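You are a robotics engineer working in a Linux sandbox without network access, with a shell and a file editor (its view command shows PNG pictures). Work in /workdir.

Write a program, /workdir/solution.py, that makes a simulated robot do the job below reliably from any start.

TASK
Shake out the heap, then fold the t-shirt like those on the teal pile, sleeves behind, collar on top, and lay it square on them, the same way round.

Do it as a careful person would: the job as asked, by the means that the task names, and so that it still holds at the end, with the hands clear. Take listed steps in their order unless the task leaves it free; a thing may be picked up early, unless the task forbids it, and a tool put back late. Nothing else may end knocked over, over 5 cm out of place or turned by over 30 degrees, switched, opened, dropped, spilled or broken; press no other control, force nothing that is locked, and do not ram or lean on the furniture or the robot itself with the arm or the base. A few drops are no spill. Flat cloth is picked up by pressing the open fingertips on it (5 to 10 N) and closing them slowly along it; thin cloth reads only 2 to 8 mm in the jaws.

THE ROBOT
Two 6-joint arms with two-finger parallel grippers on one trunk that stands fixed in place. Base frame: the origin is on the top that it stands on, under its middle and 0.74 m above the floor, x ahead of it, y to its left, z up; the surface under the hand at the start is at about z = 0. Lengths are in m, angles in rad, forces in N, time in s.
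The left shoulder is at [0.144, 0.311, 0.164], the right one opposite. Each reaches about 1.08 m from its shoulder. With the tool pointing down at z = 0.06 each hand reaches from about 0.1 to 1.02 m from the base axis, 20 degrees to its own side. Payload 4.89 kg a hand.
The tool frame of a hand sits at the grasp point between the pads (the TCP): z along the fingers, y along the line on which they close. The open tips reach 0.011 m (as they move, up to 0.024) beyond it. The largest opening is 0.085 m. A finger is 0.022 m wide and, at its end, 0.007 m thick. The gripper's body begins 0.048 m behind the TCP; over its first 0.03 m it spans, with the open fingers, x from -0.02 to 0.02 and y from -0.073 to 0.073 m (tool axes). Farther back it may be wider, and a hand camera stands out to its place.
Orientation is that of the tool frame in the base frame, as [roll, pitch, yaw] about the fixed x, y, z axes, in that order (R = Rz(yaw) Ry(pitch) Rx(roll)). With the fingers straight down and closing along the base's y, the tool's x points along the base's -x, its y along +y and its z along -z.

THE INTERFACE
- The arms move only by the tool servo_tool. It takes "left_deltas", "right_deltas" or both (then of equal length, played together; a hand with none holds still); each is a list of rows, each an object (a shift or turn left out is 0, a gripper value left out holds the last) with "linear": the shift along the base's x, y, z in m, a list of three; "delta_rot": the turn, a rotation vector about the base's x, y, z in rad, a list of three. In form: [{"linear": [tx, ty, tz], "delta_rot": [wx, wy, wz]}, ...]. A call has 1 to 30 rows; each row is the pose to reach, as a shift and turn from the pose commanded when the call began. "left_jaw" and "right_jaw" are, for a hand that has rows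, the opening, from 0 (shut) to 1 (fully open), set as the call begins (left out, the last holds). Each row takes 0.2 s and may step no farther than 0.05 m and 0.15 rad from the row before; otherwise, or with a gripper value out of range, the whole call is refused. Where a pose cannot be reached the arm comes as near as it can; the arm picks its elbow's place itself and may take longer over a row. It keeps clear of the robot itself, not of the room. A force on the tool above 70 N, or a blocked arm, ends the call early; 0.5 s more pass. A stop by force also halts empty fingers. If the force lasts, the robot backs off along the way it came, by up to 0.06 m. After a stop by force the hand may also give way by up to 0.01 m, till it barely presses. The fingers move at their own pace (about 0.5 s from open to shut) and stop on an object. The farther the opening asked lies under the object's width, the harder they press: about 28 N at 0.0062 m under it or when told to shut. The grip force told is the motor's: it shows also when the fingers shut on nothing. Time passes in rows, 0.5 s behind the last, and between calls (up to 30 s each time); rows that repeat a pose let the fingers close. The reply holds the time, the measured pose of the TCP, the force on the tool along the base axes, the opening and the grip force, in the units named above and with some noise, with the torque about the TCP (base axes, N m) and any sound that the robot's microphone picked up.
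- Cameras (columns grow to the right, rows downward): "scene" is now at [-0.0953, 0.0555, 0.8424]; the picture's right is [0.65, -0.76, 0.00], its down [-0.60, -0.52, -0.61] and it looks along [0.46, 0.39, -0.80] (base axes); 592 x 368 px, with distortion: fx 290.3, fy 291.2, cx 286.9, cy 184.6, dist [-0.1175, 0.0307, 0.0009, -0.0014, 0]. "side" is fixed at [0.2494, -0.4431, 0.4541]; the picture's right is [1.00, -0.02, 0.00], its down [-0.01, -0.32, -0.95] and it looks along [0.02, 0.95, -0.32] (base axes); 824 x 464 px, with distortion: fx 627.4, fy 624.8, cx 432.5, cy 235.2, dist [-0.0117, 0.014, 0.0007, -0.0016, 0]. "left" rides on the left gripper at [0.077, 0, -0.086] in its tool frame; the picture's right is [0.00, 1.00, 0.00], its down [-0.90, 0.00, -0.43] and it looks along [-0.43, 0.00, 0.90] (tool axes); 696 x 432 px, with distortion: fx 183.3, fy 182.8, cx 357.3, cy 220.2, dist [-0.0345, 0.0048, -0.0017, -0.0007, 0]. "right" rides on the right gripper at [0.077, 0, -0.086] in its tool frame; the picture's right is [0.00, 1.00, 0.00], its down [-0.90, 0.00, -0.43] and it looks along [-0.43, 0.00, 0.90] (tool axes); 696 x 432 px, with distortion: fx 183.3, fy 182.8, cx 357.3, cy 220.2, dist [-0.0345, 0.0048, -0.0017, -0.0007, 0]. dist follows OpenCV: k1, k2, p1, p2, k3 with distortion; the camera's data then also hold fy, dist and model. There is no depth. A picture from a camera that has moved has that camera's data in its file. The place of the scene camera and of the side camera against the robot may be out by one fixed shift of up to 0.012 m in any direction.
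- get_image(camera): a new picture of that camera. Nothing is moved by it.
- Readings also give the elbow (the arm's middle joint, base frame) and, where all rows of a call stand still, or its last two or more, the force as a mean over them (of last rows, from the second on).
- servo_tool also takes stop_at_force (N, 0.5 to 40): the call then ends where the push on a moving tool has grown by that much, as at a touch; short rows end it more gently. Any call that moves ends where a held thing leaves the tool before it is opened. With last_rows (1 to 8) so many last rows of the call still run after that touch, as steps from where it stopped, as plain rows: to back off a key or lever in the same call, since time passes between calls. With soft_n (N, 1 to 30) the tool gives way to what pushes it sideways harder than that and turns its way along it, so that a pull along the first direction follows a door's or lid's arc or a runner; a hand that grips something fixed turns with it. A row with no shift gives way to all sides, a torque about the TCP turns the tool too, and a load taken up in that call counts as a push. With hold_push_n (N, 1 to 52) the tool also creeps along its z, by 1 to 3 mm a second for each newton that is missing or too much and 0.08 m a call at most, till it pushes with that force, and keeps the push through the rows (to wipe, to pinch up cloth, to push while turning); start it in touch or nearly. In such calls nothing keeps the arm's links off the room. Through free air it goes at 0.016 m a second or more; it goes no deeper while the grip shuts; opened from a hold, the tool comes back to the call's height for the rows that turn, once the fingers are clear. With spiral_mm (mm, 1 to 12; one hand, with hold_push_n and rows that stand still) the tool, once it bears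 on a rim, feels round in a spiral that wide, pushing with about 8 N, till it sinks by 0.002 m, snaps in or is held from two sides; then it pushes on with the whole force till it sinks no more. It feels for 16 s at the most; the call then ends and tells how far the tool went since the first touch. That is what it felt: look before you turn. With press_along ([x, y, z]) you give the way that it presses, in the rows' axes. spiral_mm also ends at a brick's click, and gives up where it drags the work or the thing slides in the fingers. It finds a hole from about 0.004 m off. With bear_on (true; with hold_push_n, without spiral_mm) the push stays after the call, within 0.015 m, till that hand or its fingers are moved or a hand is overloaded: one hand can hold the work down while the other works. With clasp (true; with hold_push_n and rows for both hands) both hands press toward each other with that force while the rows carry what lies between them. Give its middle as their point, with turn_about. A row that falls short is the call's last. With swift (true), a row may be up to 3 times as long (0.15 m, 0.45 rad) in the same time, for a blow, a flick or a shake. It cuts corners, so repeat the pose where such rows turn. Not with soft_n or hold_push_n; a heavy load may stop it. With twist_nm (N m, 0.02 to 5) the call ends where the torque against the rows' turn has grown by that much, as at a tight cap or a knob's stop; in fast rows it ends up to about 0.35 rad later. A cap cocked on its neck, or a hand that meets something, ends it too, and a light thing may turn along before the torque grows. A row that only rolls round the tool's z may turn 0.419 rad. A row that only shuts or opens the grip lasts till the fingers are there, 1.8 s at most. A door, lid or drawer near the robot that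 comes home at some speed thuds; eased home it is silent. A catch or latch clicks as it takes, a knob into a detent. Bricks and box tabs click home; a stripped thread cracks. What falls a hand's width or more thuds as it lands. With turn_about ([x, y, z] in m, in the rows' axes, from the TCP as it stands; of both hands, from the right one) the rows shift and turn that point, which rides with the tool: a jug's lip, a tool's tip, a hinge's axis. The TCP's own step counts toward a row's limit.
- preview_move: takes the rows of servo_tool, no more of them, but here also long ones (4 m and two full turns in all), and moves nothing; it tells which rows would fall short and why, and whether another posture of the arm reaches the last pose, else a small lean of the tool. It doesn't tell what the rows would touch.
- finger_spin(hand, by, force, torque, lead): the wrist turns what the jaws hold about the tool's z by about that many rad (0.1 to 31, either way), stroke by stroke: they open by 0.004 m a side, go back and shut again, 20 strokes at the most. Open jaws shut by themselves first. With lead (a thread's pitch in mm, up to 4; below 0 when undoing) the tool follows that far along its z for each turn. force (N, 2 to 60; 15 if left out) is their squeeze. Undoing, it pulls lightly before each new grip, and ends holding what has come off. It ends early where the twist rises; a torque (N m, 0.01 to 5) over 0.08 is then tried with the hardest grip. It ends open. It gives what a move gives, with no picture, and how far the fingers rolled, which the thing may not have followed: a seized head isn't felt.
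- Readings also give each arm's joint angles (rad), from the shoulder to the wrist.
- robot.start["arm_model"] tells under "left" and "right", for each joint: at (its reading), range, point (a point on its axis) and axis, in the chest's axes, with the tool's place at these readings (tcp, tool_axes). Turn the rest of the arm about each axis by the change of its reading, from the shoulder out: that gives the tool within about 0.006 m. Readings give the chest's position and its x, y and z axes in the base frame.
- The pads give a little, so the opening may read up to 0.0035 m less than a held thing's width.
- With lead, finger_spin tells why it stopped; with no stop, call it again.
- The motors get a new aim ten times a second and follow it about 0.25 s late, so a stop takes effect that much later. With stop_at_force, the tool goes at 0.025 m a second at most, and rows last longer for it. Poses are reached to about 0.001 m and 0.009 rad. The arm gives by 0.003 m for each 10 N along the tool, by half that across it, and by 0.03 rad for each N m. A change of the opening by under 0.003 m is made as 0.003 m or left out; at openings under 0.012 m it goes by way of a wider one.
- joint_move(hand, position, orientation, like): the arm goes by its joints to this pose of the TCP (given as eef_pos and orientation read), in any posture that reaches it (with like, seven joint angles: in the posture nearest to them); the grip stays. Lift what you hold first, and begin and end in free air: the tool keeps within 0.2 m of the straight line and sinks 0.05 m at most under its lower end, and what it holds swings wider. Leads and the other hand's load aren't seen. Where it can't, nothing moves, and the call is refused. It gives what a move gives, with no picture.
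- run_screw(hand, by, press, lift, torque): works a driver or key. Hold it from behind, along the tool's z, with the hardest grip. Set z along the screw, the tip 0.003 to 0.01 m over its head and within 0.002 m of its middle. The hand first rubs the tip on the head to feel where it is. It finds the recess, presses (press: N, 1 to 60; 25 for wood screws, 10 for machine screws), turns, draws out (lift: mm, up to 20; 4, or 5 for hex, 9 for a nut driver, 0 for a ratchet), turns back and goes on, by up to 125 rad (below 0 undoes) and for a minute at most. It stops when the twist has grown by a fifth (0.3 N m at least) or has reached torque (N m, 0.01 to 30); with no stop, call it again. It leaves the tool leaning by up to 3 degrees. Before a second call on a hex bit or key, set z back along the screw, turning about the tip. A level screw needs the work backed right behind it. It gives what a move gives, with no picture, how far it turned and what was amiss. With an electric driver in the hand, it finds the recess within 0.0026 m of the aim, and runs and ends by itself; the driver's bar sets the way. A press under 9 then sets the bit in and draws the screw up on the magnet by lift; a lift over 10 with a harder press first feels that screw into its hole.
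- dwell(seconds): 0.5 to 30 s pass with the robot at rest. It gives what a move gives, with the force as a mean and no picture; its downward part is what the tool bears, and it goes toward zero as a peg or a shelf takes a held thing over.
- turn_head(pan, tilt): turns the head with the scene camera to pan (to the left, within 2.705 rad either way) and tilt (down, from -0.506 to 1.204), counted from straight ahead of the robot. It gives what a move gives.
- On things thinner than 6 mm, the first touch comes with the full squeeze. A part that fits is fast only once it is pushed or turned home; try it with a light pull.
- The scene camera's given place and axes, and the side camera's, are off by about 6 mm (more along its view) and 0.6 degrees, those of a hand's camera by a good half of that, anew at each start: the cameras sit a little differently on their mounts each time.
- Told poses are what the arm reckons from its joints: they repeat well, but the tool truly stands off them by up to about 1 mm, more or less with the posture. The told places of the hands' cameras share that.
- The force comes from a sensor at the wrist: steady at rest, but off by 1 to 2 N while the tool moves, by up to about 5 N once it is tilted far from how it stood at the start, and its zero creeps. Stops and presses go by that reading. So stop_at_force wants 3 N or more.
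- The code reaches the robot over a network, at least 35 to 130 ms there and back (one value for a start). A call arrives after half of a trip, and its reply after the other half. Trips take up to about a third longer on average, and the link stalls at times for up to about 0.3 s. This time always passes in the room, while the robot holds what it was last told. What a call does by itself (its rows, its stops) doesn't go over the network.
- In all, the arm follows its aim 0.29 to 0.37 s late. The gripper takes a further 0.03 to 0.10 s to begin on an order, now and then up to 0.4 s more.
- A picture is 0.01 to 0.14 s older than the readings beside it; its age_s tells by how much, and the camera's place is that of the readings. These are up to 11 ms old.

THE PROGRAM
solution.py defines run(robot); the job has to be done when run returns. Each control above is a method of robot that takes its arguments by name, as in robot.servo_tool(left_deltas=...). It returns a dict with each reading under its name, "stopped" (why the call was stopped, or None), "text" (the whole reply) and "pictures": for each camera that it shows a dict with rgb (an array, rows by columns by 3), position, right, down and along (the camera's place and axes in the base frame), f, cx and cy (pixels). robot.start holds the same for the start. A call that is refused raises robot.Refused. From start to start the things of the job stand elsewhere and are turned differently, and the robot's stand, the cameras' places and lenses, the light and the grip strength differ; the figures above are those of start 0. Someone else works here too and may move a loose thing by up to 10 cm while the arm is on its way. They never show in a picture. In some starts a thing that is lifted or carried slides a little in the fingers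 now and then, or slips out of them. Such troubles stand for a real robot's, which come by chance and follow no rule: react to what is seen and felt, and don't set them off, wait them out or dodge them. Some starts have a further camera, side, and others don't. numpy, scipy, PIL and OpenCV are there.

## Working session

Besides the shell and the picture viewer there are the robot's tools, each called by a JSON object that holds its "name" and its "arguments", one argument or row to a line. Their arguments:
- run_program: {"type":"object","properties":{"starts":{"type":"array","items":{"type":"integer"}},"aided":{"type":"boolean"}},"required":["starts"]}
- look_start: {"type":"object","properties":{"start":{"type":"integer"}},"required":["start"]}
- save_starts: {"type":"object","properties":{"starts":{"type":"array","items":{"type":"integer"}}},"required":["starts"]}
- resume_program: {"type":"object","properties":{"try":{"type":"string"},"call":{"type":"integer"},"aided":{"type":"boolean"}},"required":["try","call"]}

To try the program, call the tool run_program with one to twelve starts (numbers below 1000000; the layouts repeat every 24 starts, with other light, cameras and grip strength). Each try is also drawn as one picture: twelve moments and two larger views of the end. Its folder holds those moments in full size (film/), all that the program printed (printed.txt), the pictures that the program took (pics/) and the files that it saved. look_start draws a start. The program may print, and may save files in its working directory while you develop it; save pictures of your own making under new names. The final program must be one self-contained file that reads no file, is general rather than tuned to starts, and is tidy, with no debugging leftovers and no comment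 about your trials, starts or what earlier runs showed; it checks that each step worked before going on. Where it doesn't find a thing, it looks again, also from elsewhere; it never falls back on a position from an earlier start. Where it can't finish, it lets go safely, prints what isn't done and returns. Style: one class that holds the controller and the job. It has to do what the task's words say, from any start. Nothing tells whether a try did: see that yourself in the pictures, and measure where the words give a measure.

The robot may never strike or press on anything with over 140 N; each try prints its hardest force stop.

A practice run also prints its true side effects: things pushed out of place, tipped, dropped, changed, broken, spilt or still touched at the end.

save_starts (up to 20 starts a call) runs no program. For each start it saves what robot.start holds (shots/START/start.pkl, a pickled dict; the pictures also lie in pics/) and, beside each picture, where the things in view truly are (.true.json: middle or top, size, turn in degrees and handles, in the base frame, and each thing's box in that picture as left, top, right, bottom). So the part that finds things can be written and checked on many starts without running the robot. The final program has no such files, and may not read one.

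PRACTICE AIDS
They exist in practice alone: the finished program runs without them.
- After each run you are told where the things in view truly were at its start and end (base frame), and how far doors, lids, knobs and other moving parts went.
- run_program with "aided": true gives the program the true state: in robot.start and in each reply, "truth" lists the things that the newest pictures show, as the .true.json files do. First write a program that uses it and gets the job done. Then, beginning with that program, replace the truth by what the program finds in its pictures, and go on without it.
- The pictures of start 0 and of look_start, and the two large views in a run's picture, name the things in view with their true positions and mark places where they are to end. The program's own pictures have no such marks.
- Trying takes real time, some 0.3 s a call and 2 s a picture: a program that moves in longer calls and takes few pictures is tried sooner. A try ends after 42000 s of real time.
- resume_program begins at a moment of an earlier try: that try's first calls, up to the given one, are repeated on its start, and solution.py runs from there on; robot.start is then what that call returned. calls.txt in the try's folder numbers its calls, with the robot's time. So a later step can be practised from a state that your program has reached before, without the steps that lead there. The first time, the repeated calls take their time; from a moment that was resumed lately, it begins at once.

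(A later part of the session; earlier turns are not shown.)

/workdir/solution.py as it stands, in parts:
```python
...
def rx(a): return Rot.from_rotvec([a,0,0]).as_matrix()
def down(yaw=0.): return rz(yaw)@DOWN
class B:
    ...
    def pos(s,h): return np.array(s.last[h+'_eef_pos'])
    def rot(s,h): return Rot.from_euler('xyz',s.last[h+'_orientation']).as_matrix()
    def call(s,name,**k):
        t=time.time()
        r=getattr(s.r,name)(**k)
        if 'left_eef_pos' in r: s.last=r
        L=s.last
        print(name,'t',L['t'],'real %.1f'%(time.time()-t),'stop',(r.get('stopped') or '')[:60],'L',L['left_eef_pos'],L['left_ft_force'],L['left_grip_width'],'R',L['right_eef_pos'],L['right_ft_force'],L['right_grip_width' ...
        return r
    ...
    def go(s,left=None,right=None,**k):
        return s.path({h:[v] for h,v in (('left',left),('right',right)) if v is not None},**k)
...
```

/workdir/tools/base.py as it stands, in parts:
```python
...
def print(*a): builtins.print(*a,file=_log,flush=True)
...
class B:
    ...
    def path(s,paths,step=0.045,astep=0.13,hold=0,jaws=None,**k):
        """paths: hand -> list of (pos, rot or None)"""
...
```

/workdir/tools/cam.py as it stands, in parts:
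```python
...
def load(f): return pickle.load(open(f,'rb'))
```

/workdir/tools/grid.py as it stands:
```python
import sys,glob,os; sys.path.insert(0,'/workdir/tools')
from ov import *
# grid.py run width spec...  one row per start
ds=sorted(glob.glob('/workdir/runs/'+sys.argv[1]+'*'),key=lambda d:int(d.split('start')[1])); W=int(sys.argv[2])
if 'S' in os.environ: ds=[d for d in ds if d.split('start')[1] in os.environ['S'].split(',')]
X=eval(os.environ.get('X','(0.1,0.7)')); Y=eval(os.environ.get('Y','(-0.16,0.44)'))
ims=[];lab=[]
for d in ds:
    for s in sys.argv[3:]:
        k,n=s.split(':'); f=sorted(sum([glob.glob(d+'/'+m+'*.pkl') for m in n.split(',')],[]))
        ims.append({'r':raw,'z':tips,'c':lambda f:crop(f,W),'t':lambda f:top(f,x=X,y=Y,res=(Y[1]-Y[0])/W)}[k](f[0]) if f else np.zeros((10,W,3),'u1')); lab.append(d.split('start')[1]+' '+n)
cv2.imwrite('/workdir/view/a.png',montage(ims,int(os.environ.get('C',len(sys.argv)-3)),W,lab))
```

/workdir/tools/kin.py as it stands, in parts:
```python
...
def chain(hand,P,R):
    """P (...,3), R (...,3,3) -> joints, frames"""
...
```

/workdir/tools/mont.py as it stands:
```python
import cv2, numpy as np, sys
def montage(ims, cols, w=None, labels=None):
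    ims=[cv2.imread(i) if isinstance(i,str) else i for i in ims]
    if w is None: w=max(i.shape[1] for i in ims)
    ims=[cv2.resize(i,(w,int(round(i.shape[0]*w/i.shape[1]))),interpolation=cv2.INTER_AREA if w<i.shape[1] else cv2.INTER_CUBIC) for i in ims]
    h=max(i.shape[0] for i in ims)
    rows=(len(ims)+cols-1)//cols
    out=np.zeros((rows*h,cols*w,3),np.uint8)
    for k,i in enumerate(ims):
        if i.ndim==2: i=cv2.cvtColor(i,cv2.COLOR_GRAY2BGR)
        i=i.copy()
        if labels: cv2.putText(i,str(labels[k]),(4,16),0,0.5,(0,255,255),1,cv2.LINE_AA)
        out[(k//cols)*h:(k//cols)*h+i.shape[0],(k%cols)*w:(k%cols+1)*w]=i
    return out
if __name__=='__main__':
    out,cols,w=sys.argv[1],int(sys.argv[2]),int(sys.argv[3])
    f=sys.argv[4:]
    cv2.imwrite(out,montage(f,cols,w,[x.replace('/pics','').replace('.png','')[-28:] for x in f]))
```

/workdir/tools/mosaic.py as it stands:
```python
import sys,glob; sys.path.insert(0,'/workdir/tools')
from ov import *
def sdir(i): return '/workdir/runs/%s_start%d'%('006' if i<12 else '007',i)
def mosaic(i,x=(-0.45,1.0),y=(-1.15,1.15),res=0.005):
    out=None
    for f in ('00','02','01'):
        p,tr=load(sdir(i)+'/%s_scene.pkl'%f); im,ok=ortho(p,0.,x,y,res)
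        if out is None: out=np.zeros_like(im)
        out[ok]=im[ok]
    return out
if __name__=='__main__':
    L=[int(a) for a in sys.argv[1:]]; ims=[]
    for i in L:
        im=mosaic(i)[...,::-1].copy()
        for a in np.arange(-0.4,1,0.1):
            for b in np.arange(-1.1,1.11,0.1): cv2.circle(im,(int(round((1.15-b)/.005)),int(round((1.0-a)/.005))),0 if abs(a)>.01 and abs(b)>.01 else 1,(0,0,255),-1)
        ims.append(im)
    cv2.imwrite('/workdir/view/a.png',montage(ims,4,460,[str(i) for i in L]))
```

View /workdir/view/m1.png

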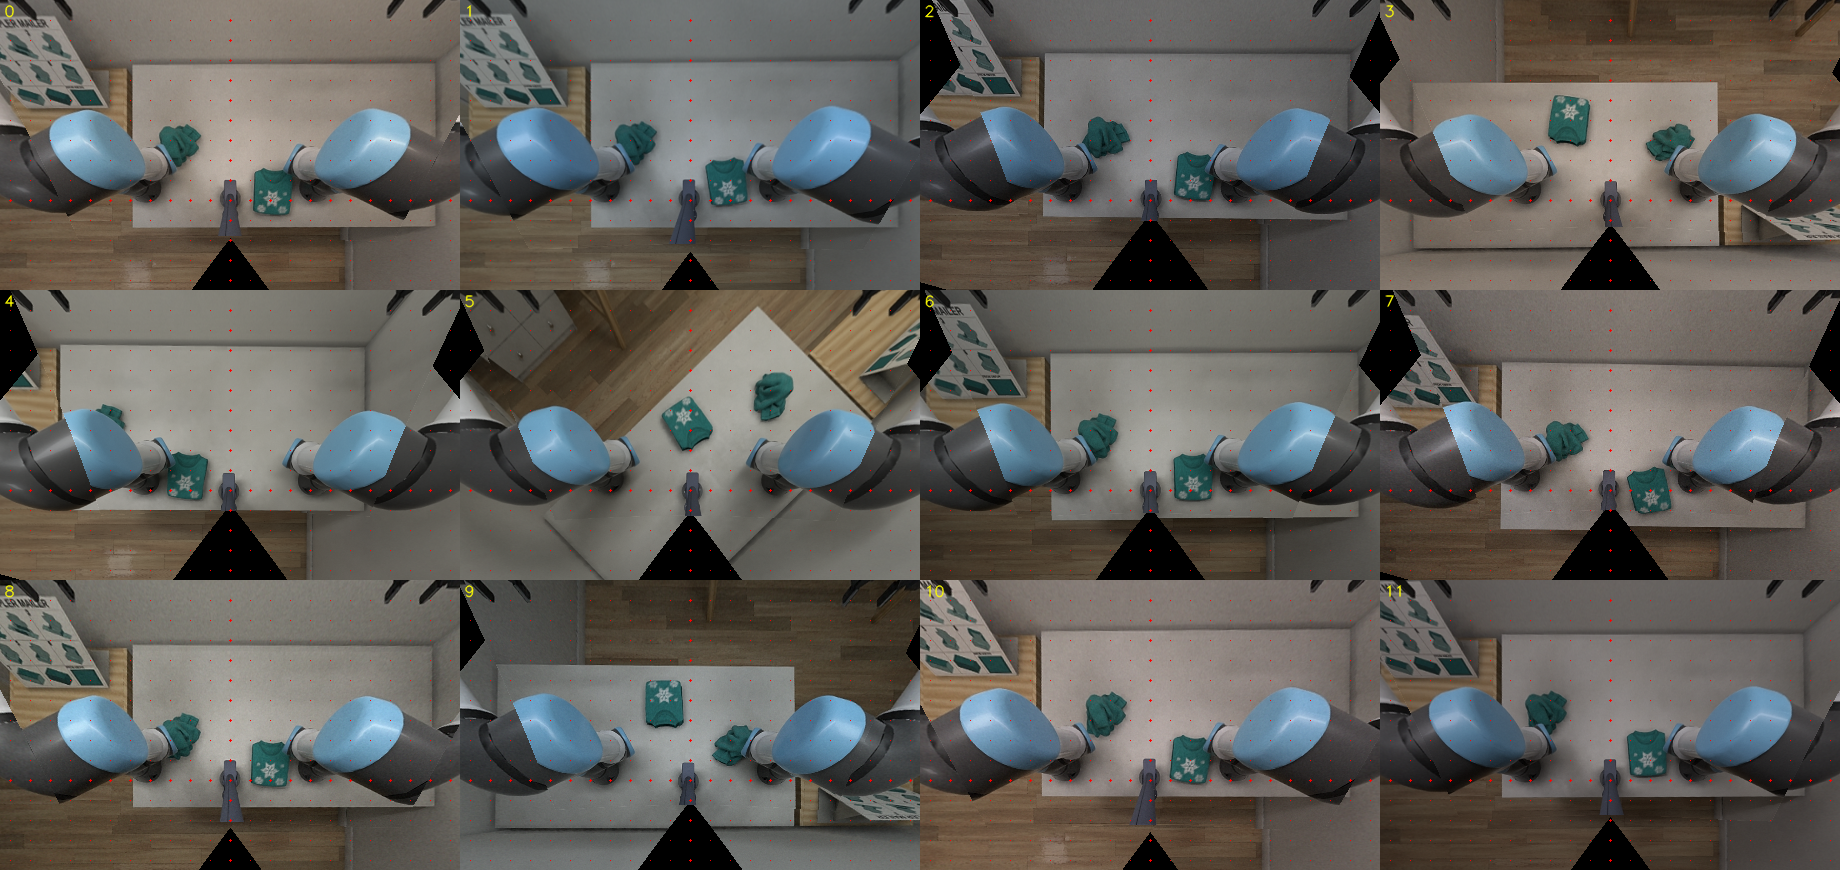

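View /workdir/view/m2.png

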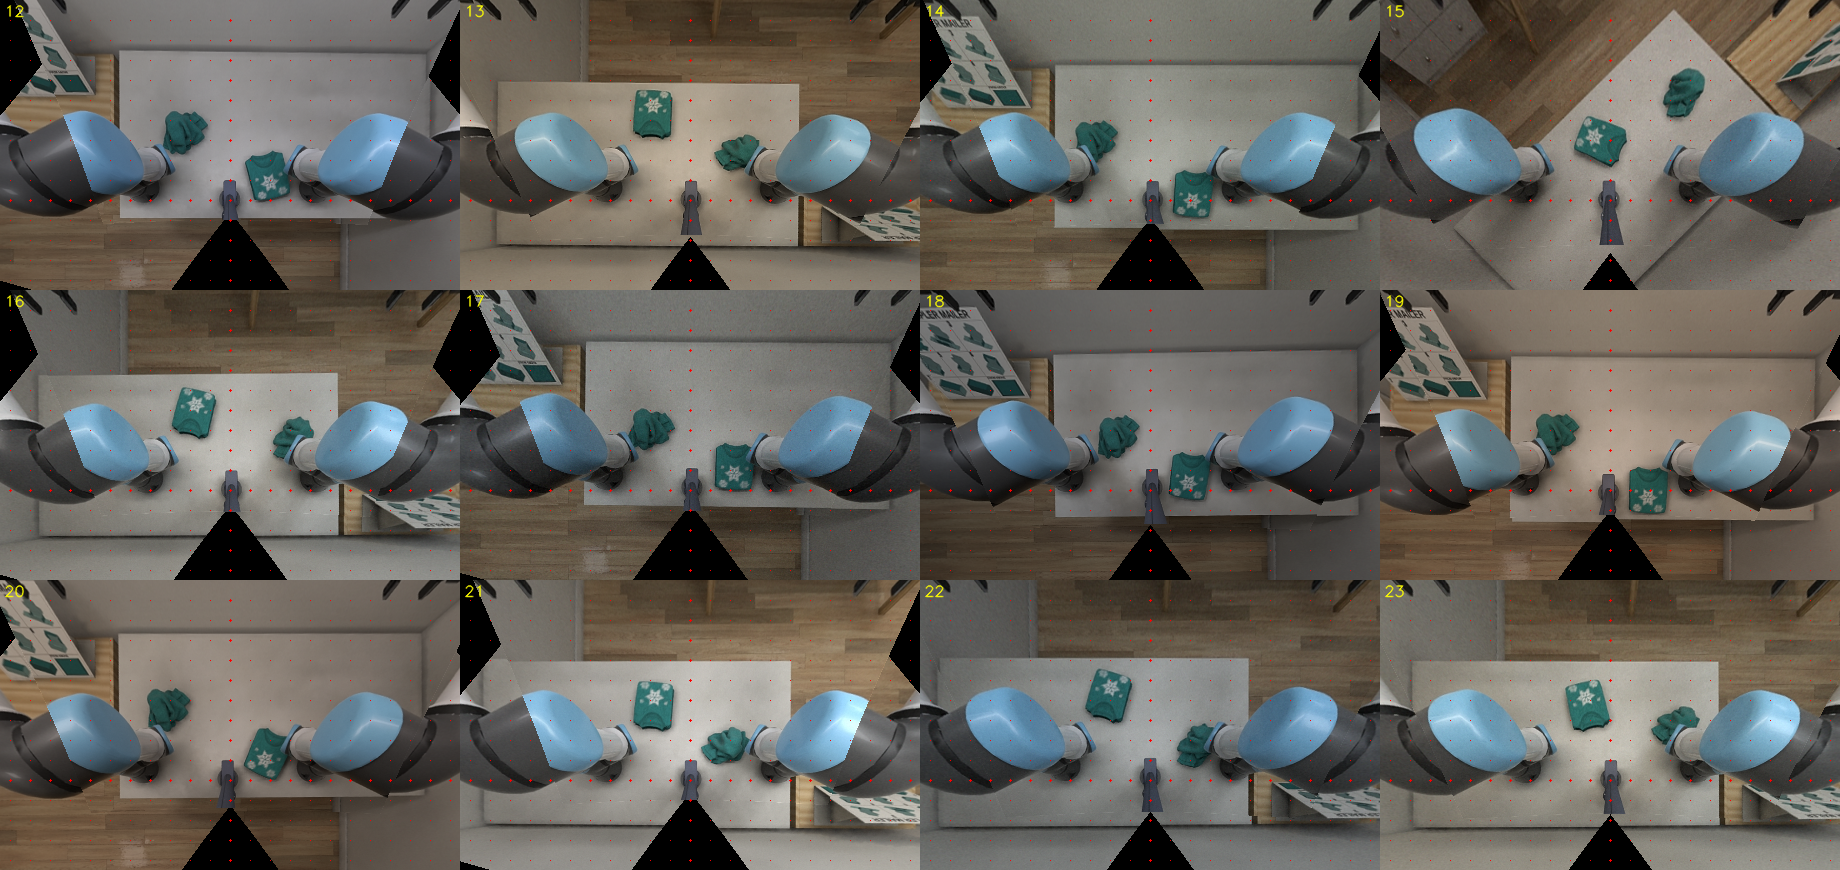

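```bash
cd /workdir; grep -h -E "variant|PINCH" runs/018_start116/log.txt runs/018_start140/log.txt runs/018_start188/log.txt runs/018_start68/log.txt; ls runs/018_start116 runs/018_start188; S=68,116,140,188 python3 tools/grid.py 018 370 t:c_side0 t:d_strip t:e_packet c:f_down t:g_end
```

```text
variant 4
PINCH 0 0 {'left': (0.0043, np.float64(0.0)), 'right': (0.006, np.float64(0.0))}
PINCH 0 0 {'left': (0.0032, np.float64(0.15)), 'right': (0.0079, np.float64(0.0))}
PINCH 0 0 {'left': (0.006, np.float64(0.0)), 'right': (0.0076, np.float64(0.0))}
PINCH 0 0 {'left': (0.0084, np.float64(0.0)), 'right': (0.0067, np.float64(0.0))}
PINCH 0 0 {'left': (0.0084, np.float64(0.15)), 'right': (0.0076, np.float64(0.0))}
variant 5
PINCH 0 0 {'left': (0.0032, np.float64(-0.2)), 'right': (0.004, np.float64(-0.48))}
PINCH 0 0 {'left': (0.0068, np.float64(0.15)), 'right': (0.004, np.float64(0.0))}
PINCH 0 0 {'left': (0.004, np.float64(0.0)), 'right': (0.0024, np.float64(0.0))}
PINCH 0 0 {'left': (0.0068, np.float64(0.0)), 'right': (0.0068, np.float64(0.0))}
PINCH 0 0 {'left': (0.0076, np.float64(0.0)), 'right': (0.0072, np.float64(0.0))}
PINCH 0 0 {'left': (0.004, np.float64(0.0)), 'right': (0.0064, np.float64(0.0))}
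variant 7
PINCH 0 1 {'left': (0.0003, np.float64(-0.2)), 'right': (0.0024, np.float64(-0.48))}
PINCH 1 1 {'left': (0.002, np.float64(-0.2))}
PINCH 0 1 {'left': (0.0053, np.float64(0.15)), 'right': (0.0053, np.float64(0.0))}
PINCH 0 1 {'left': (0.0077, np.float64(0.0)), 'right': (0.0048, np.float64(0.0))}
PINCH 0 1 {'left': (0.0041, np.float64(0.0)), 'right': (0.0044, np.float64(0.0))}
PINCH 0 1 {'left': (0.0053, np.float64(0.15)), 'right': (0.0027, np.float64(-0.3))}
variant 2
PINCH 0 1 {'left': (0.0025, np.float64(0.0)), 'right': (0.0025, np.float64(0.0))}
PINCH 0 1 {'left': (0.0047, np.float64(0.3)), 'right': (0.0053, np.float64(0.0))}
PINCH 0 1 {'left': (0.0056, np.float64(0.0)), 'right': (0.0053, np.float64(0.0))}
PINCH 0 1 {'left': (0.0043, np.float64(0.15)), 'right': (0.0025, np.float64(-0.3))}
runs/018_start116:
a_lay1.pkl
b_hang.pkl
c_side0.pkl
c_side2.pkl
calls.txt
d_strip.pkl
e_packet.pkl
f_down.pkl
film
film.png
g_end.pkl
h_end.pkl
log.txt
pics
printed.txt
solution.py

runs/018_start188:
a_lay1.pkl
b_hang.pkl
c_side0.pkl
c_side2.pkl
calls.txt
d_strip.pkl
e_packet.pkl
f_down.pkl
film
film.png
g_end.pkl
h_end.pkl
log.txt
pics
printed.txt
solution.py
```

View /workdir/view/a.png

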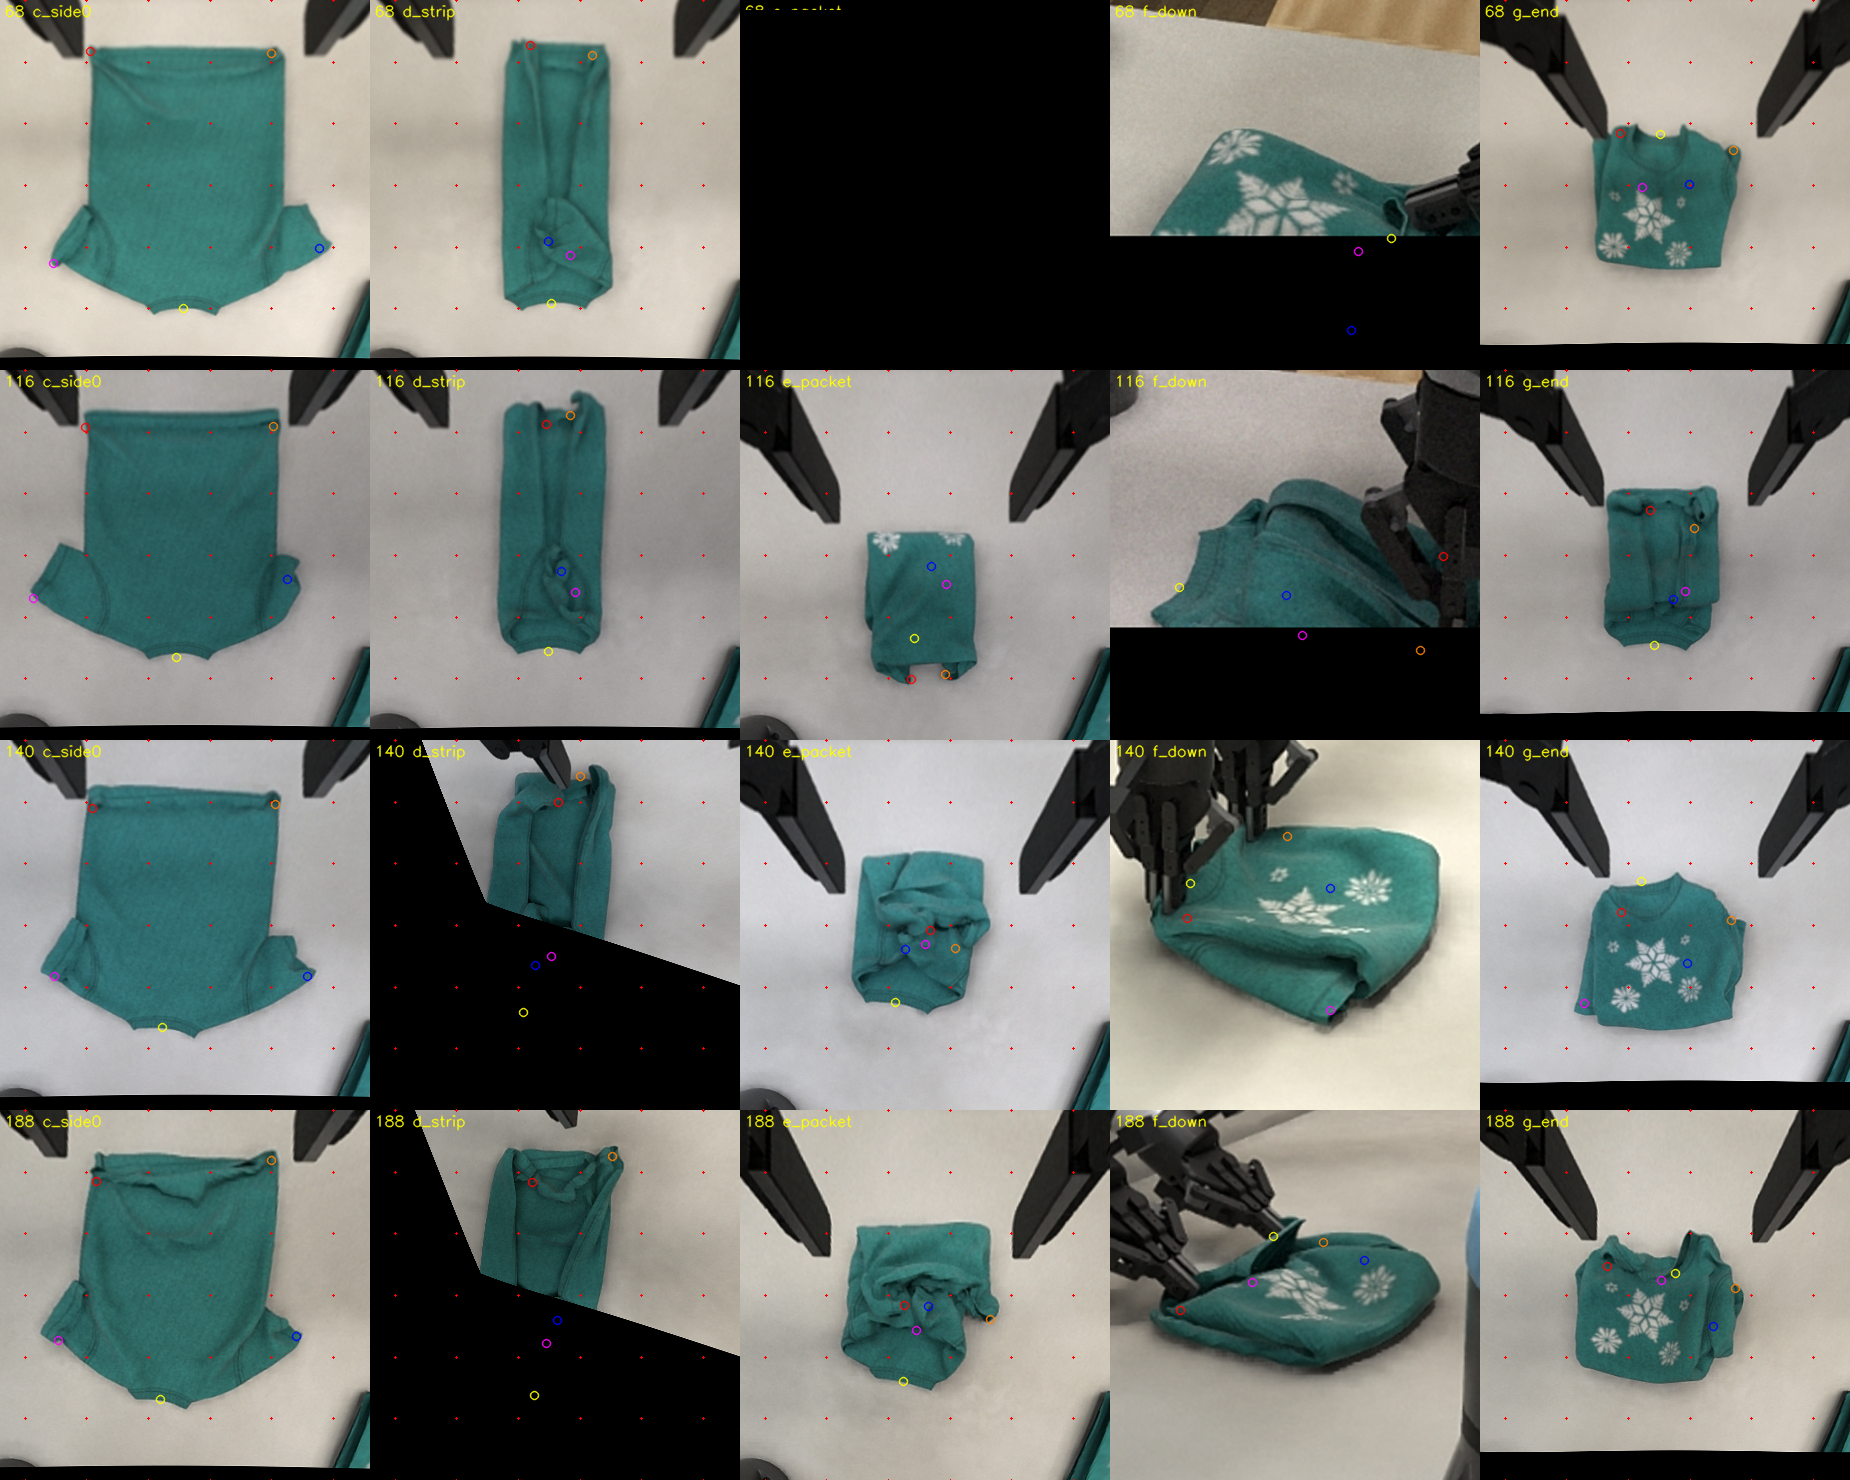

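```bash
cd /workdir; grep -rh -i "preview" runs/*/log.txt runs/*/printed.txt | cut -c1-600 | sort | uniq | head -20; cat tools/last.sh; which gcc cc clang; python3 - <<'E'
import sys; sys.path.insert(0,'tools')
from mosaic import *
np.set_printoptions(precision=3,suppress=True)
for i in range(24):
    for f in ('00_scene','01_scene','02_scene','03_left','04_right'):
        p,tr=load(sdir(i)+'/'+f+'.pkl')
        t=[t for t in tr if 'neck' in t]
        if t:
            t=t[0]; c=np.array(t['own_corners']); print(i,c[2,:2],c[3,:2],t['centre'],'%.2f %.2f | %.2f %.2f'%tuple(np.hypot(c[k,0]-0.06,c[k,1]-s*0.42) for k in (2,3) for s in (1,-1))); break
print([t for f in ('00_scene','01_scene','02_scene') for t in load(sdir(3)+'/'+f+'.pkl')[1] if 'neck' not in t])
E
```

```text
#!/bin/bash
# montage of pictures of the latest run: last.sh cols width [glob]
d=$(ls -d /workdir/runs/* | tail -1); cd $d
python3 /workdir/tools/mont.py /workdir/view/a.png $1 $2 $(ls pics/${3:-*}.png | grep -v '/000_')
echo $d
0 [0.316 0.162] [0.205 0.333] [0.263, 0.258, 0.032] 0.36 0.64 | 0.17 0.77
1 [0.33  0.177] [0.205 0.338] [0.269, 0.269, 0.032] 0.36 0.66 | 0.17 0.77
2 [0.3   0.123] [0.275 0.326] [0.294, 0.233, 0.032] 0.38 0.59 | 0.23 0.78
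3 [ 0.273 -0.192] [ 0.297 -0.395] [0.278, -0.302, 0.032] 0.65 0.31 | 0.85 0.24
4 [0.39  0.544] [0.224 0.663] [0.305, 0.615, 0.032] 0.35 1.02 | 0.29 1.10
5 [ 0.372 -0.351] [ 0.571 -0.399] [0.477, -0.385, 0.032] 0.83 0.32 | 0.97 0.51
6 [0.339 0.182] [0.177 0.307] [0.256, 0.256, 0.032] 0.37 0.66 | 0.16 0.74
7 [0.256 0.121] [0.199 0.318] [0.233, 0.229, 0.032] 0.36 0.58 | 0.17 0.75
8 [0.293 0.173] [0.132 0.298] [0.211, 0.247, 0.032] 0.34 0.64 | 0.14 0.72
9 [ 0.132 -0.136] [ 0.238 -0.311] [0.182, -0.235, 0.031] 0.56 0.29 | 0.75 0.21
10 [0.369 0.13 ] [0.242 0.291] [0.307, 0.222, 0.032] 0.42 0.63 | 0.22 0.73
11 [0.387 0.23 ] [0.25  0.381] [0.319, 0.317, 0.032] 0.38 0.73 | 0.19 0.82
12 [0.366 0.124] [0.27  0.305] [0.321, 0.225, 0.032] 0.43 0.62 | 0.24 0.75
13 [ 0.228 -0.131] [ 0.249 -0.334] [0.231, -0.241, 0.032] 0.58 0.33 | 0.78 0.21
14 [0.337 0.191] [0.227 0.362] [0.285, 0.287, 0.032] 0.36 0.67 | 0.18 0.80
15 [ 0.425 -0.298] [ 0.602 -0.399] [0.516, -0.359, 0.032] 0.81 0.38 | 0.98 0.54
16 [ 0.181 -0.228] [ 0.324 -0.374] [0.252, -0.312, 0.032] 0.66 0.23 | 0.84 0.27
17 [0.3   0.104] [0.249 0.301] [0.28, 0.212, 0.032] 0.40 0.58 | 0.22 0.75
18 [0.308 0.078] [0.194 0.247] [0.253, 0.173, 0.032] 0.42 0.56 | 0.22 0.68
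19 [0.327 0.164] [0.235 0.347] [0.285, 0.266, 0.032] 0.37 0.64 | 0.19 0.79
20 [0.393 0.201] [0.281 0.372] [0.339, 0.298, 0.032] 0.40 0.70 | 0.23 0.82
21 [ 0.152 -0.065] [ 0.187 -0.266] [0.163, -0.175, 0.032] 0.49 0.37 | 0.70 0.20
22 [ 0.084 -0.149] [ 0.225 -0.298] [0.155, -0.235, 0.031] 0.57 0.27 | 0.74 0.21
23 [ 0.243 -0.218] [ 0.29  -0.417] [0.26, -0.327, 0.032] 0.66 0.27 | 0.87 0.23
[]which: no gcc in (/usr/local/sbin:/usr/local/bin:/usr/sbin:/usr/bin:/sbin:/bin)
which: no cc in (/usr/local/sbin:/usr/local/bin:/usr/sbin:/usr/bin:/sbin:/bin)
which: no clang in (/usr/local/sbin:/usr/local/bin:/usr/sbin:/usr/bin:/sbin:/bin)
```

```bash
cd /workdir; cat runs/018_start68/printed.txt | head; cat runs/018_start68/calls.txt | cut -c1-150 | head -60; python3 -c "
import pickle
s=pickle.load(open('shots/3/start.pkl','rb'))
print({k:v for k,v in s.items() if k not in ('pictures','arm_model','text')}); print(s['text'][:1500]); print({k:(v.keys()) for k,v in s['pictures'].items()})"
```

```text
1 1.4 s turn_head
2 1.4 s get_image
3 3.1 s servo_tool
4 3.2 s get_image
5 3.2 s get_image
6 4.6 s servo_tool
7 5.5 s servo_tool
8 11.2 s servo_tool
9 13.1 s servo_tool
10 13.1 s get_image
11 13.2 s get_image
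12 14.7 s servo_tool
13 15.6 s servo_tool
14 21.3 s servo_tool
15 23.8 s servo_tool
16 27.6 s servo_tool
17 29.5 s servo_tool
18 32.1 s servo_tool
19 32.2 s get_image
20 32.2 s get_image
21 34.3 s servo_tool
22 38.1 s servo_tool
23 39.2 s servo_tool
24 40.3 s servo_tool
25 42.4 s servo_tool
26 48.1 s servo_tool
27 51.2 s servo_tool
28 51.2 s get_image
29 56.5 s servo_tool
30 58.4 s servo_tool
31 61.9 s servo_tool
32 61.9 s get_image
33 62.0 s get_image
34 64.5 s servo_tool
35 67.2 s servo_tool
36 69.9 s servo_tool
37 71.4 s servo_tool
38 72.7 s servo_tool
39 78.4 s servo_tool
40 80.9 s servo_tool
41 83.0 s servo_tool
42 86.3 s servo_tool
43 86.3 s get_image
44 86.4 s get_image
45 88.3 s servo_tool
46 90.6 s servo_tool
47 95.6 s servo_tool
48 96.9 s servo_tool
49 98.2 s servo_tool
50 103.9 s servo_tool
51 106.2 s servo_tool
52 108.1 s servo_tool
53 111.2 s servo_tool
54 111.3 s get_image
55 111.3 s get_image
56 113.9 s servo_tool
57 115.6 s servo_tool
58 116.7 s servo_tool
59 117.8 s servo_tool
60 123.5 s servo_tool
{'stopped': None, 't': 0.0, 'left_eef_pos': [0.4663, -0.0901, 0.3471], 'left_orientation': [-3.14, 0.0, 3.141], 'left_ft_force': [0.0, 0.0, 0.0], 'left_torque': [0.0, 0.0, 0.0], 'left_grip_width': 0.0852, 'left_grasp_force': 0.0, 'left_joint angles': [0.691, 0.351, 0.0, 1.154, 1.506, 1.569, 0.691], 'left_elbow': [0.1679, 0.321, 0.563], 'right_eef_pos': [0.4758, -0.5851, 0.3324], 'right_orientation': [3.142, 0.0, 3.141], 'right_ft_force': [0.0, 0.0, 0.0], 'right_torque': [0.0, 0.0, 0.0], 'right_grip_width': 0.0852, 'right_grasp_force': 0.1, 'right_joint angles': [-0.681, -0.154, 0.0, 1.749, 1.595, 1.571, -0.682], 'right_elbow': [0.014, -0.3742, 0.584], 'chest position': [-0.0001, 0.0002, 0.1639], 'chest axes': [[1.0, -0.0002, 0.0], [0.0002, 1.0, 0.0], [0.0, 0.0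, 1.0]], 'head pan, tilt': [-0.52, 1.044]}
t: 0.0
left_eef_pos: [0.4663, -0.0901, 0.3471]
left_orientation: [-3.14, 0.0, 3.141]
left_ft_force: [0.0, 0.0, 0.0]
left_torque: [0.0, 0.0, 0.0]
left_grip_width: 0.0852
left_grasp_force: 0.0
left_joint angles: [0.691, 0.351, 0.0, 1.154, 1.506, 1.569, 0.691]
left_elbow: [0.1679, 0.321, 0.563]
right_eef_pos: [0.4758, -0.5851, 0.3324]
right_orientation: [3.142, 0.0, 3.141]
right_ft_force: [0.0, 0.0, 0.0]
right_torque: [0.0, 0.0, 0.0]
right_grip_width: 0.0852
right_grasp_force: 0.1
right_joint angles: [-0.681, -0.154, 0.0, 1.749, 1.595, 1.571, -0.682]
right_elbow: [0.014, -0.3742, 0.584]
chest position: [-0.0001, 0.0002, 0.1639]
chest axes: [[1.0, -0.0002, 0.0], [0.0002, 1.0, 0.0], [0.0, 0.0, 1.0]]
head pan, tilt: [-0.52, 1.044]
{'scene': dict_keys(['position', 'right', 'down', 'along', 'f', 'cx', 'cy', 'fy', 'dist', 'model', 'age_s', 'rgb']), 'right': dict_keys(['position', 'right', 'down', 'along', 'f', 'cx', 'cy', 'fy', 'dist', 'model', 'age_s', 'rgb']), 'left': dict_keys(['position', 'right', 'down', 'along', 'f', 'cx', 'cy', 'fy', 'dist', 'model', 'age_s', 'rgb']), 'side': dict_keys(['position', 'right', 'down', 'along', 'f', 'cx', 'cy', 'fy', 'dist', 'model', 'age_s', 'rgb'])}
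```

```bash
cd /workdir; cat tools/mk.sh; cat > /tmp/e.py <<'E'
def run(robot):
    b=B(robot)
    b.go(left=([0.42,0.45,0.42],down()),right=([0.42,-0.45,0.42],down()))
    def pv(**t):
        kw={}
        for h,l in t.items():
            kw[h+'_deltas']=[{'linear':(np.array(p)-b.pos(h)).tolist(),'delta_rot':Rot.from_matrix(R@b.rot(h).T).as_rotvec().tolist()} for p,R in l]
        t0=time.time(); r=robot.preview_move(**kw); print(t,'\n',time.time()-t0,r,'\n')
    pv(left=[([0.4,0.1,0.2],down()),([0.4,0.1,0.03],down())])
    pv(left=[([0.4,0.03,0.2],down()),([0.4,0.03,0.03],down())],right=[([0.4,-0.03,0.2],down()),([0.4,-0.03,0.03],down())])
    pv(left=[([0.3,0.0,0.3],down()),([0.05,0.0,0.3],down()),([-0.05,-0.1,0.3],down())])
    pv(left=[([0.3,0.3,0.3],down()),([0.2,0.33,0.3],down()),([0.15,0.33,0.03],down())])
    pv(left=[([0.5,-0.2,0.3],down()),([0.6,-0.6,0.1],down())],right=[([0.2,-0.8,0.4],down())]*2)
    pv(left=[([0.42,0.45,0.42],down(a)) for a in (-1,-2,-3,-4)])
    pv(left=[([0.42,0.3,0.2],rx(a)@down()) for a in (0.5,1,1.4)])
    for j in (0.5,0.):
        b.call('servo_tool',left_deltas=[{'linear':[0,0,-0.0003*(i+1)]} for i in range(3)],left_jaw=j)
E
bash tools/mk.sh < /tmp/e.py; tail -5 solution.py
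```

```text
#!/bin/bash
cat /workdir/tools/base.py - > /workdir/solution.py
    pv(left=[([0.5,-0.2,0.3],down()),([0.6,-0.6,0.1],down())],right=[([0.2,-0.8,0.4],down())]*2)
    pv(left=[([0.42,0.45,0.42],down(a)) for a in (-1,-2,-3,-4)])
    pv(left=[([0.42,0.3,0.2],rx(a)@down()) for a in (0.5,1,1.4)])
    for j in (0.5,0.):
        b.call('servo_tool',left_deltas=[{'linear':[0,0,-0.0003*(i+1)]} for i in range(3)],left_jaw=j)
```

{"name": "run_program", "arguments": {
  "starts": [20]
}}

```text
start 20: the program ran to its end; ended at 6 s after 10 calls; force stops 0; side effects: none; picture: runs/019_start20/film.png
truly, at the start (base frame, m): snowflake t-shirt middle [0.339, 0.298, 0.032], its own corners (two of the hem, then the upper outer ends) [[0.26, 0.29, 0.001], [0.333, 0.301, 0.001], [0.393, 0.201, 0.001], [0.281, 0.372, 0.001]], the middle of its top edge [0.424, 0.278, 0.005], 21% lying open; mailer leaflet middle [0.618, 0.88, 0.113], turned -90.0 degrees
truly, at the end (base frame, m): snowflake t-shirt middle [0.339, 0.298, 0.032], its own corners (two of the hem, then the upper outer ends) [[0.26, 0.29, 0.001], [0.333, 0.301, 0.001], [0.393, 0.201, 0.001], [0.281, 0.372, 0.001]], the middle of its top edge [0.424, 0.278, 0.005], 21% lying open
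```

```bash
cd /workdir; grep -v "^ *\[" runs/019_start20/log.txt | grep -v "^{'left'" | cut -c1-1200; grep -c . runs/019_start20/log.txt; grep "text" runs/019_start20/log.txt | cut -c1-900
```

```text
servo_tool t 3.0 real 2.2 stop  L [0.4201, 0.4495, 0.4198] [-0.4, 0.9, -0.1] 0.0851 R [0.42, -0.4502, 0.4201] [0.1, 0.6, -0.1] 0.0851 []
 0.1105341911315918 {'stopped': None, 'text': 'every row is in reach', 'every row is in reach': '', 'pictures': {}} 

 0.17066049575805664 {'stopped': None, 'text': 'every row is in reach', 'every row is in reach': '', 'pictures': {}} 

 0.15160250663757324 {'stopped': None, 'text': "left hand would fall short: row 3 (row 3: the arm would meet the robot's body; short by 0.133 m and 0.0 rad; no clear posture reaches the last pose from here; it does with the tool turned by [0.0, 0.524, 0.0] rad about the base axes)", 'left hand would fall short': "row 3 (row 3: the arm would meet the robot's body; short by 0.133 m and 0.0 rad; no clear posture reaches the last pose from here; it does with the tool turned by [0.0, 0.524, 0.0] rad about the base axes)", 'pictures': {}} 

 0.20591521263122559 {'stopped': None, 'text': "left hand would fall short: row 3 (row 3: the arm would meet the robot's body; short by 0.209 m and 0.0 rad; no clear posture reaches the last pose from here)", 'left hand would fall short': "row 3 (row 3: the arm would meet the robot's body; short by 0.209 m and 0.0 rad; no clear posture reaches the last pose from here)", 'pictures': {}} 

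 0.17304468154907227 {'stopped': None, 'text': 'left hand would fall short: row 2 (row 2: joint 3 at its end (1 is at the shoulder); short by 0.337 m and 0.0 rad; no clear posture reaches the last pose from here)', 'left hand would fall short': 'row 2 (row 2: joint 3 at its end (1 is at the shoulder); short by 0.337 m and 0.0 rad; no clear posture reaches the last pose from here)', 'pictures': {}} 

 0.16009306907653809 {'stopped': None, 'text': 'left hand would fall short: row 3, 4 (row 3: joint 6 at its end (1 is at the shoulder); short by 0.002 m and 0.384 rad; another posture of the arm reaches the last pose)', 'left hand would fall short': 'row 3, 4 (row 3: joint 6 at its end (1 is at the shoulder); short by 0.002 m and 0.384 rad; another posture of the arm reaches the last pose)', 'pictures': {}} 

 0.11380314826965332 {'stopped': None, 'text': 'every row is in reach', 'every row is in reach': '', 'pictures': {}} 

servo_tool t 4.9 real 1.0 stop  L [0.4199, 0.45, 0.4185] [-0.1, 0.5, -0.6] 0.0428 R [0.42, -0.4503, 0.4202] [0.1, 0.7, -0.2] 0.0851 []
servo_tool t 6.5 real 1.2 stop  L [0.4199, 0.45, 0.4185] [-0.1, 0.4, -0.3] 0.0 R [0.42, -0.4503, 0.4202] [0.0, 0.7, -0.1] 0.0851 []
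63
 0.1105341911315918 {'stopped': None, 'text': 'every row is in reach', 'every row is in reach': '', 'pictures': {}} 
 0.17066049575805664 {'stopped': None, 'text': 'every row is in reach', 'every row is in reach': '', 'pictures': {}} 
 0.15160250663757324 {'stopped': None, 'text': "left hand would fall short: row 3 (row 3: the arm would meet the robot's body; short by 0.133 m and 0.0 rad; no clear posture reaches the last pose from here; it does with the tool turned by [0.0, 0.524, 0.0] rad about the base axes)", 'left hand would fall short': "row 3 (row 3: the arm would meet the robot's body; short by 0.133 m and 0.0 rad; no clear posture reaches the last pose from here; it does with the tool turned by [0.0, 0.524, 0.0] rad about the base axes)", 'pictures': {}} 
 0.20591521263122559 {'stopped': None, 'text': "left hand would fall short: row 3 (row 3: the arm would meet the robot's body; short by 0.209 m and 0.0 rad; no clear posture reaches the last pose from here)", 'left hand would fall short': "row 3 (row 3: the arm would meet the robot's body; short by 0.209 m and 0.0 rad; no clear posture reaches the last pose from here)", 'pictures': {}} 
 0.17304468154907227 {'stopped': None, 'text': 'left hand would fall short: row 2 (row 2: joint 3 at its end (1 is at the shoulder); short by 0.337 m and 0.0 rad; no clear posture reaches the last pose from here)', 'left hand would fall short': 'row 2 (row 2: joint 3 at its end (1 is at the shoulder); short by 0.337 m and 0.0 rad; no clear posture reaches the last pose from here)', 'pictures': {}} 
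 0.16009306907653809 {'stopped': None, 'text': 'left hand would fall short: row 3, 4 (row 3: joint 6 at its end (1 is at the shoulder); short by 0.002 m and 0.384 rad; another posture of the arm reaches the last pose)', 'left hand would fall short': 'row 3, 4 (row 3: joint 6 at its end (1 is at the shoulder); short by 0.002 m and 0.384 rad; another posture of the arm reaches the last pose)', 'pictures': {}} 
 0.11380314826965332 {'stopped': None, 'text': 'every row is in reach', 'every row is in reach': '', 'pictures': {}} 
```

```bash
cd /workdir; cat > /tmp/e.py <<'E'
import os
def run(robot):
    b=B(robot); rng=np.random.default_rng(int(os.getcwd().split('start')[-1]))
    b.go(left=([0.42,0.45,0.42],down()),right=([0.42,-0.45,0.42],down()))
    b.go(right=([0.35,-0.7,0.42],down()))
    out=[]
    while len(out)<220:
        tip=np.array([rng.uniform(-0.15,0.3),rng.uniform(-0.42,0.7),rng.choice([0.0,0.05,rng.uniform(0.1,0.5)])])
        a=rng.uniform(0,2*np.pi); l=rng.uniform(0,0.9)
        R=Rot.from_rotvec([-l*np.sin(a),l*np.cos(a),0]).as_matrix()@down(rng.uniform(-2.2,3.0))
        P=tip-0.024*R[:,2]; P0=np.array([rng.uniform(0.35,0.5),np.clip(P[1]+rng.uniform(-0.2,0.2),-0.2,0.8),max(P[2],rng.uniform(0.0,0.3))])
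        W=P0+(P-P0)*np.linspace(0,1,26)[:,None]
        q,_,_=chain('left',W,np.tile(R,(26,1,1)))
        if q[0,2]>2.6 or q[:,2].min()<0.2 or abs(q[:,5]).max()>3.0: continue
        w=Rot.from_matrix(R@b.rot('left').T).as_rotvec().tolist()
        r=robot.preview_move(left_deltas=[{'linear':(p-b.pos('left')).tolist(),'delta_rot':w} for p in W])
        out.append((W,R,r['text']))
    pickle.dump(out,open('pv.pkl','wb'))
E
cat tools/base.py tools/kin.py /tmp/e.py > solution.py
```

```text
(no output)
```

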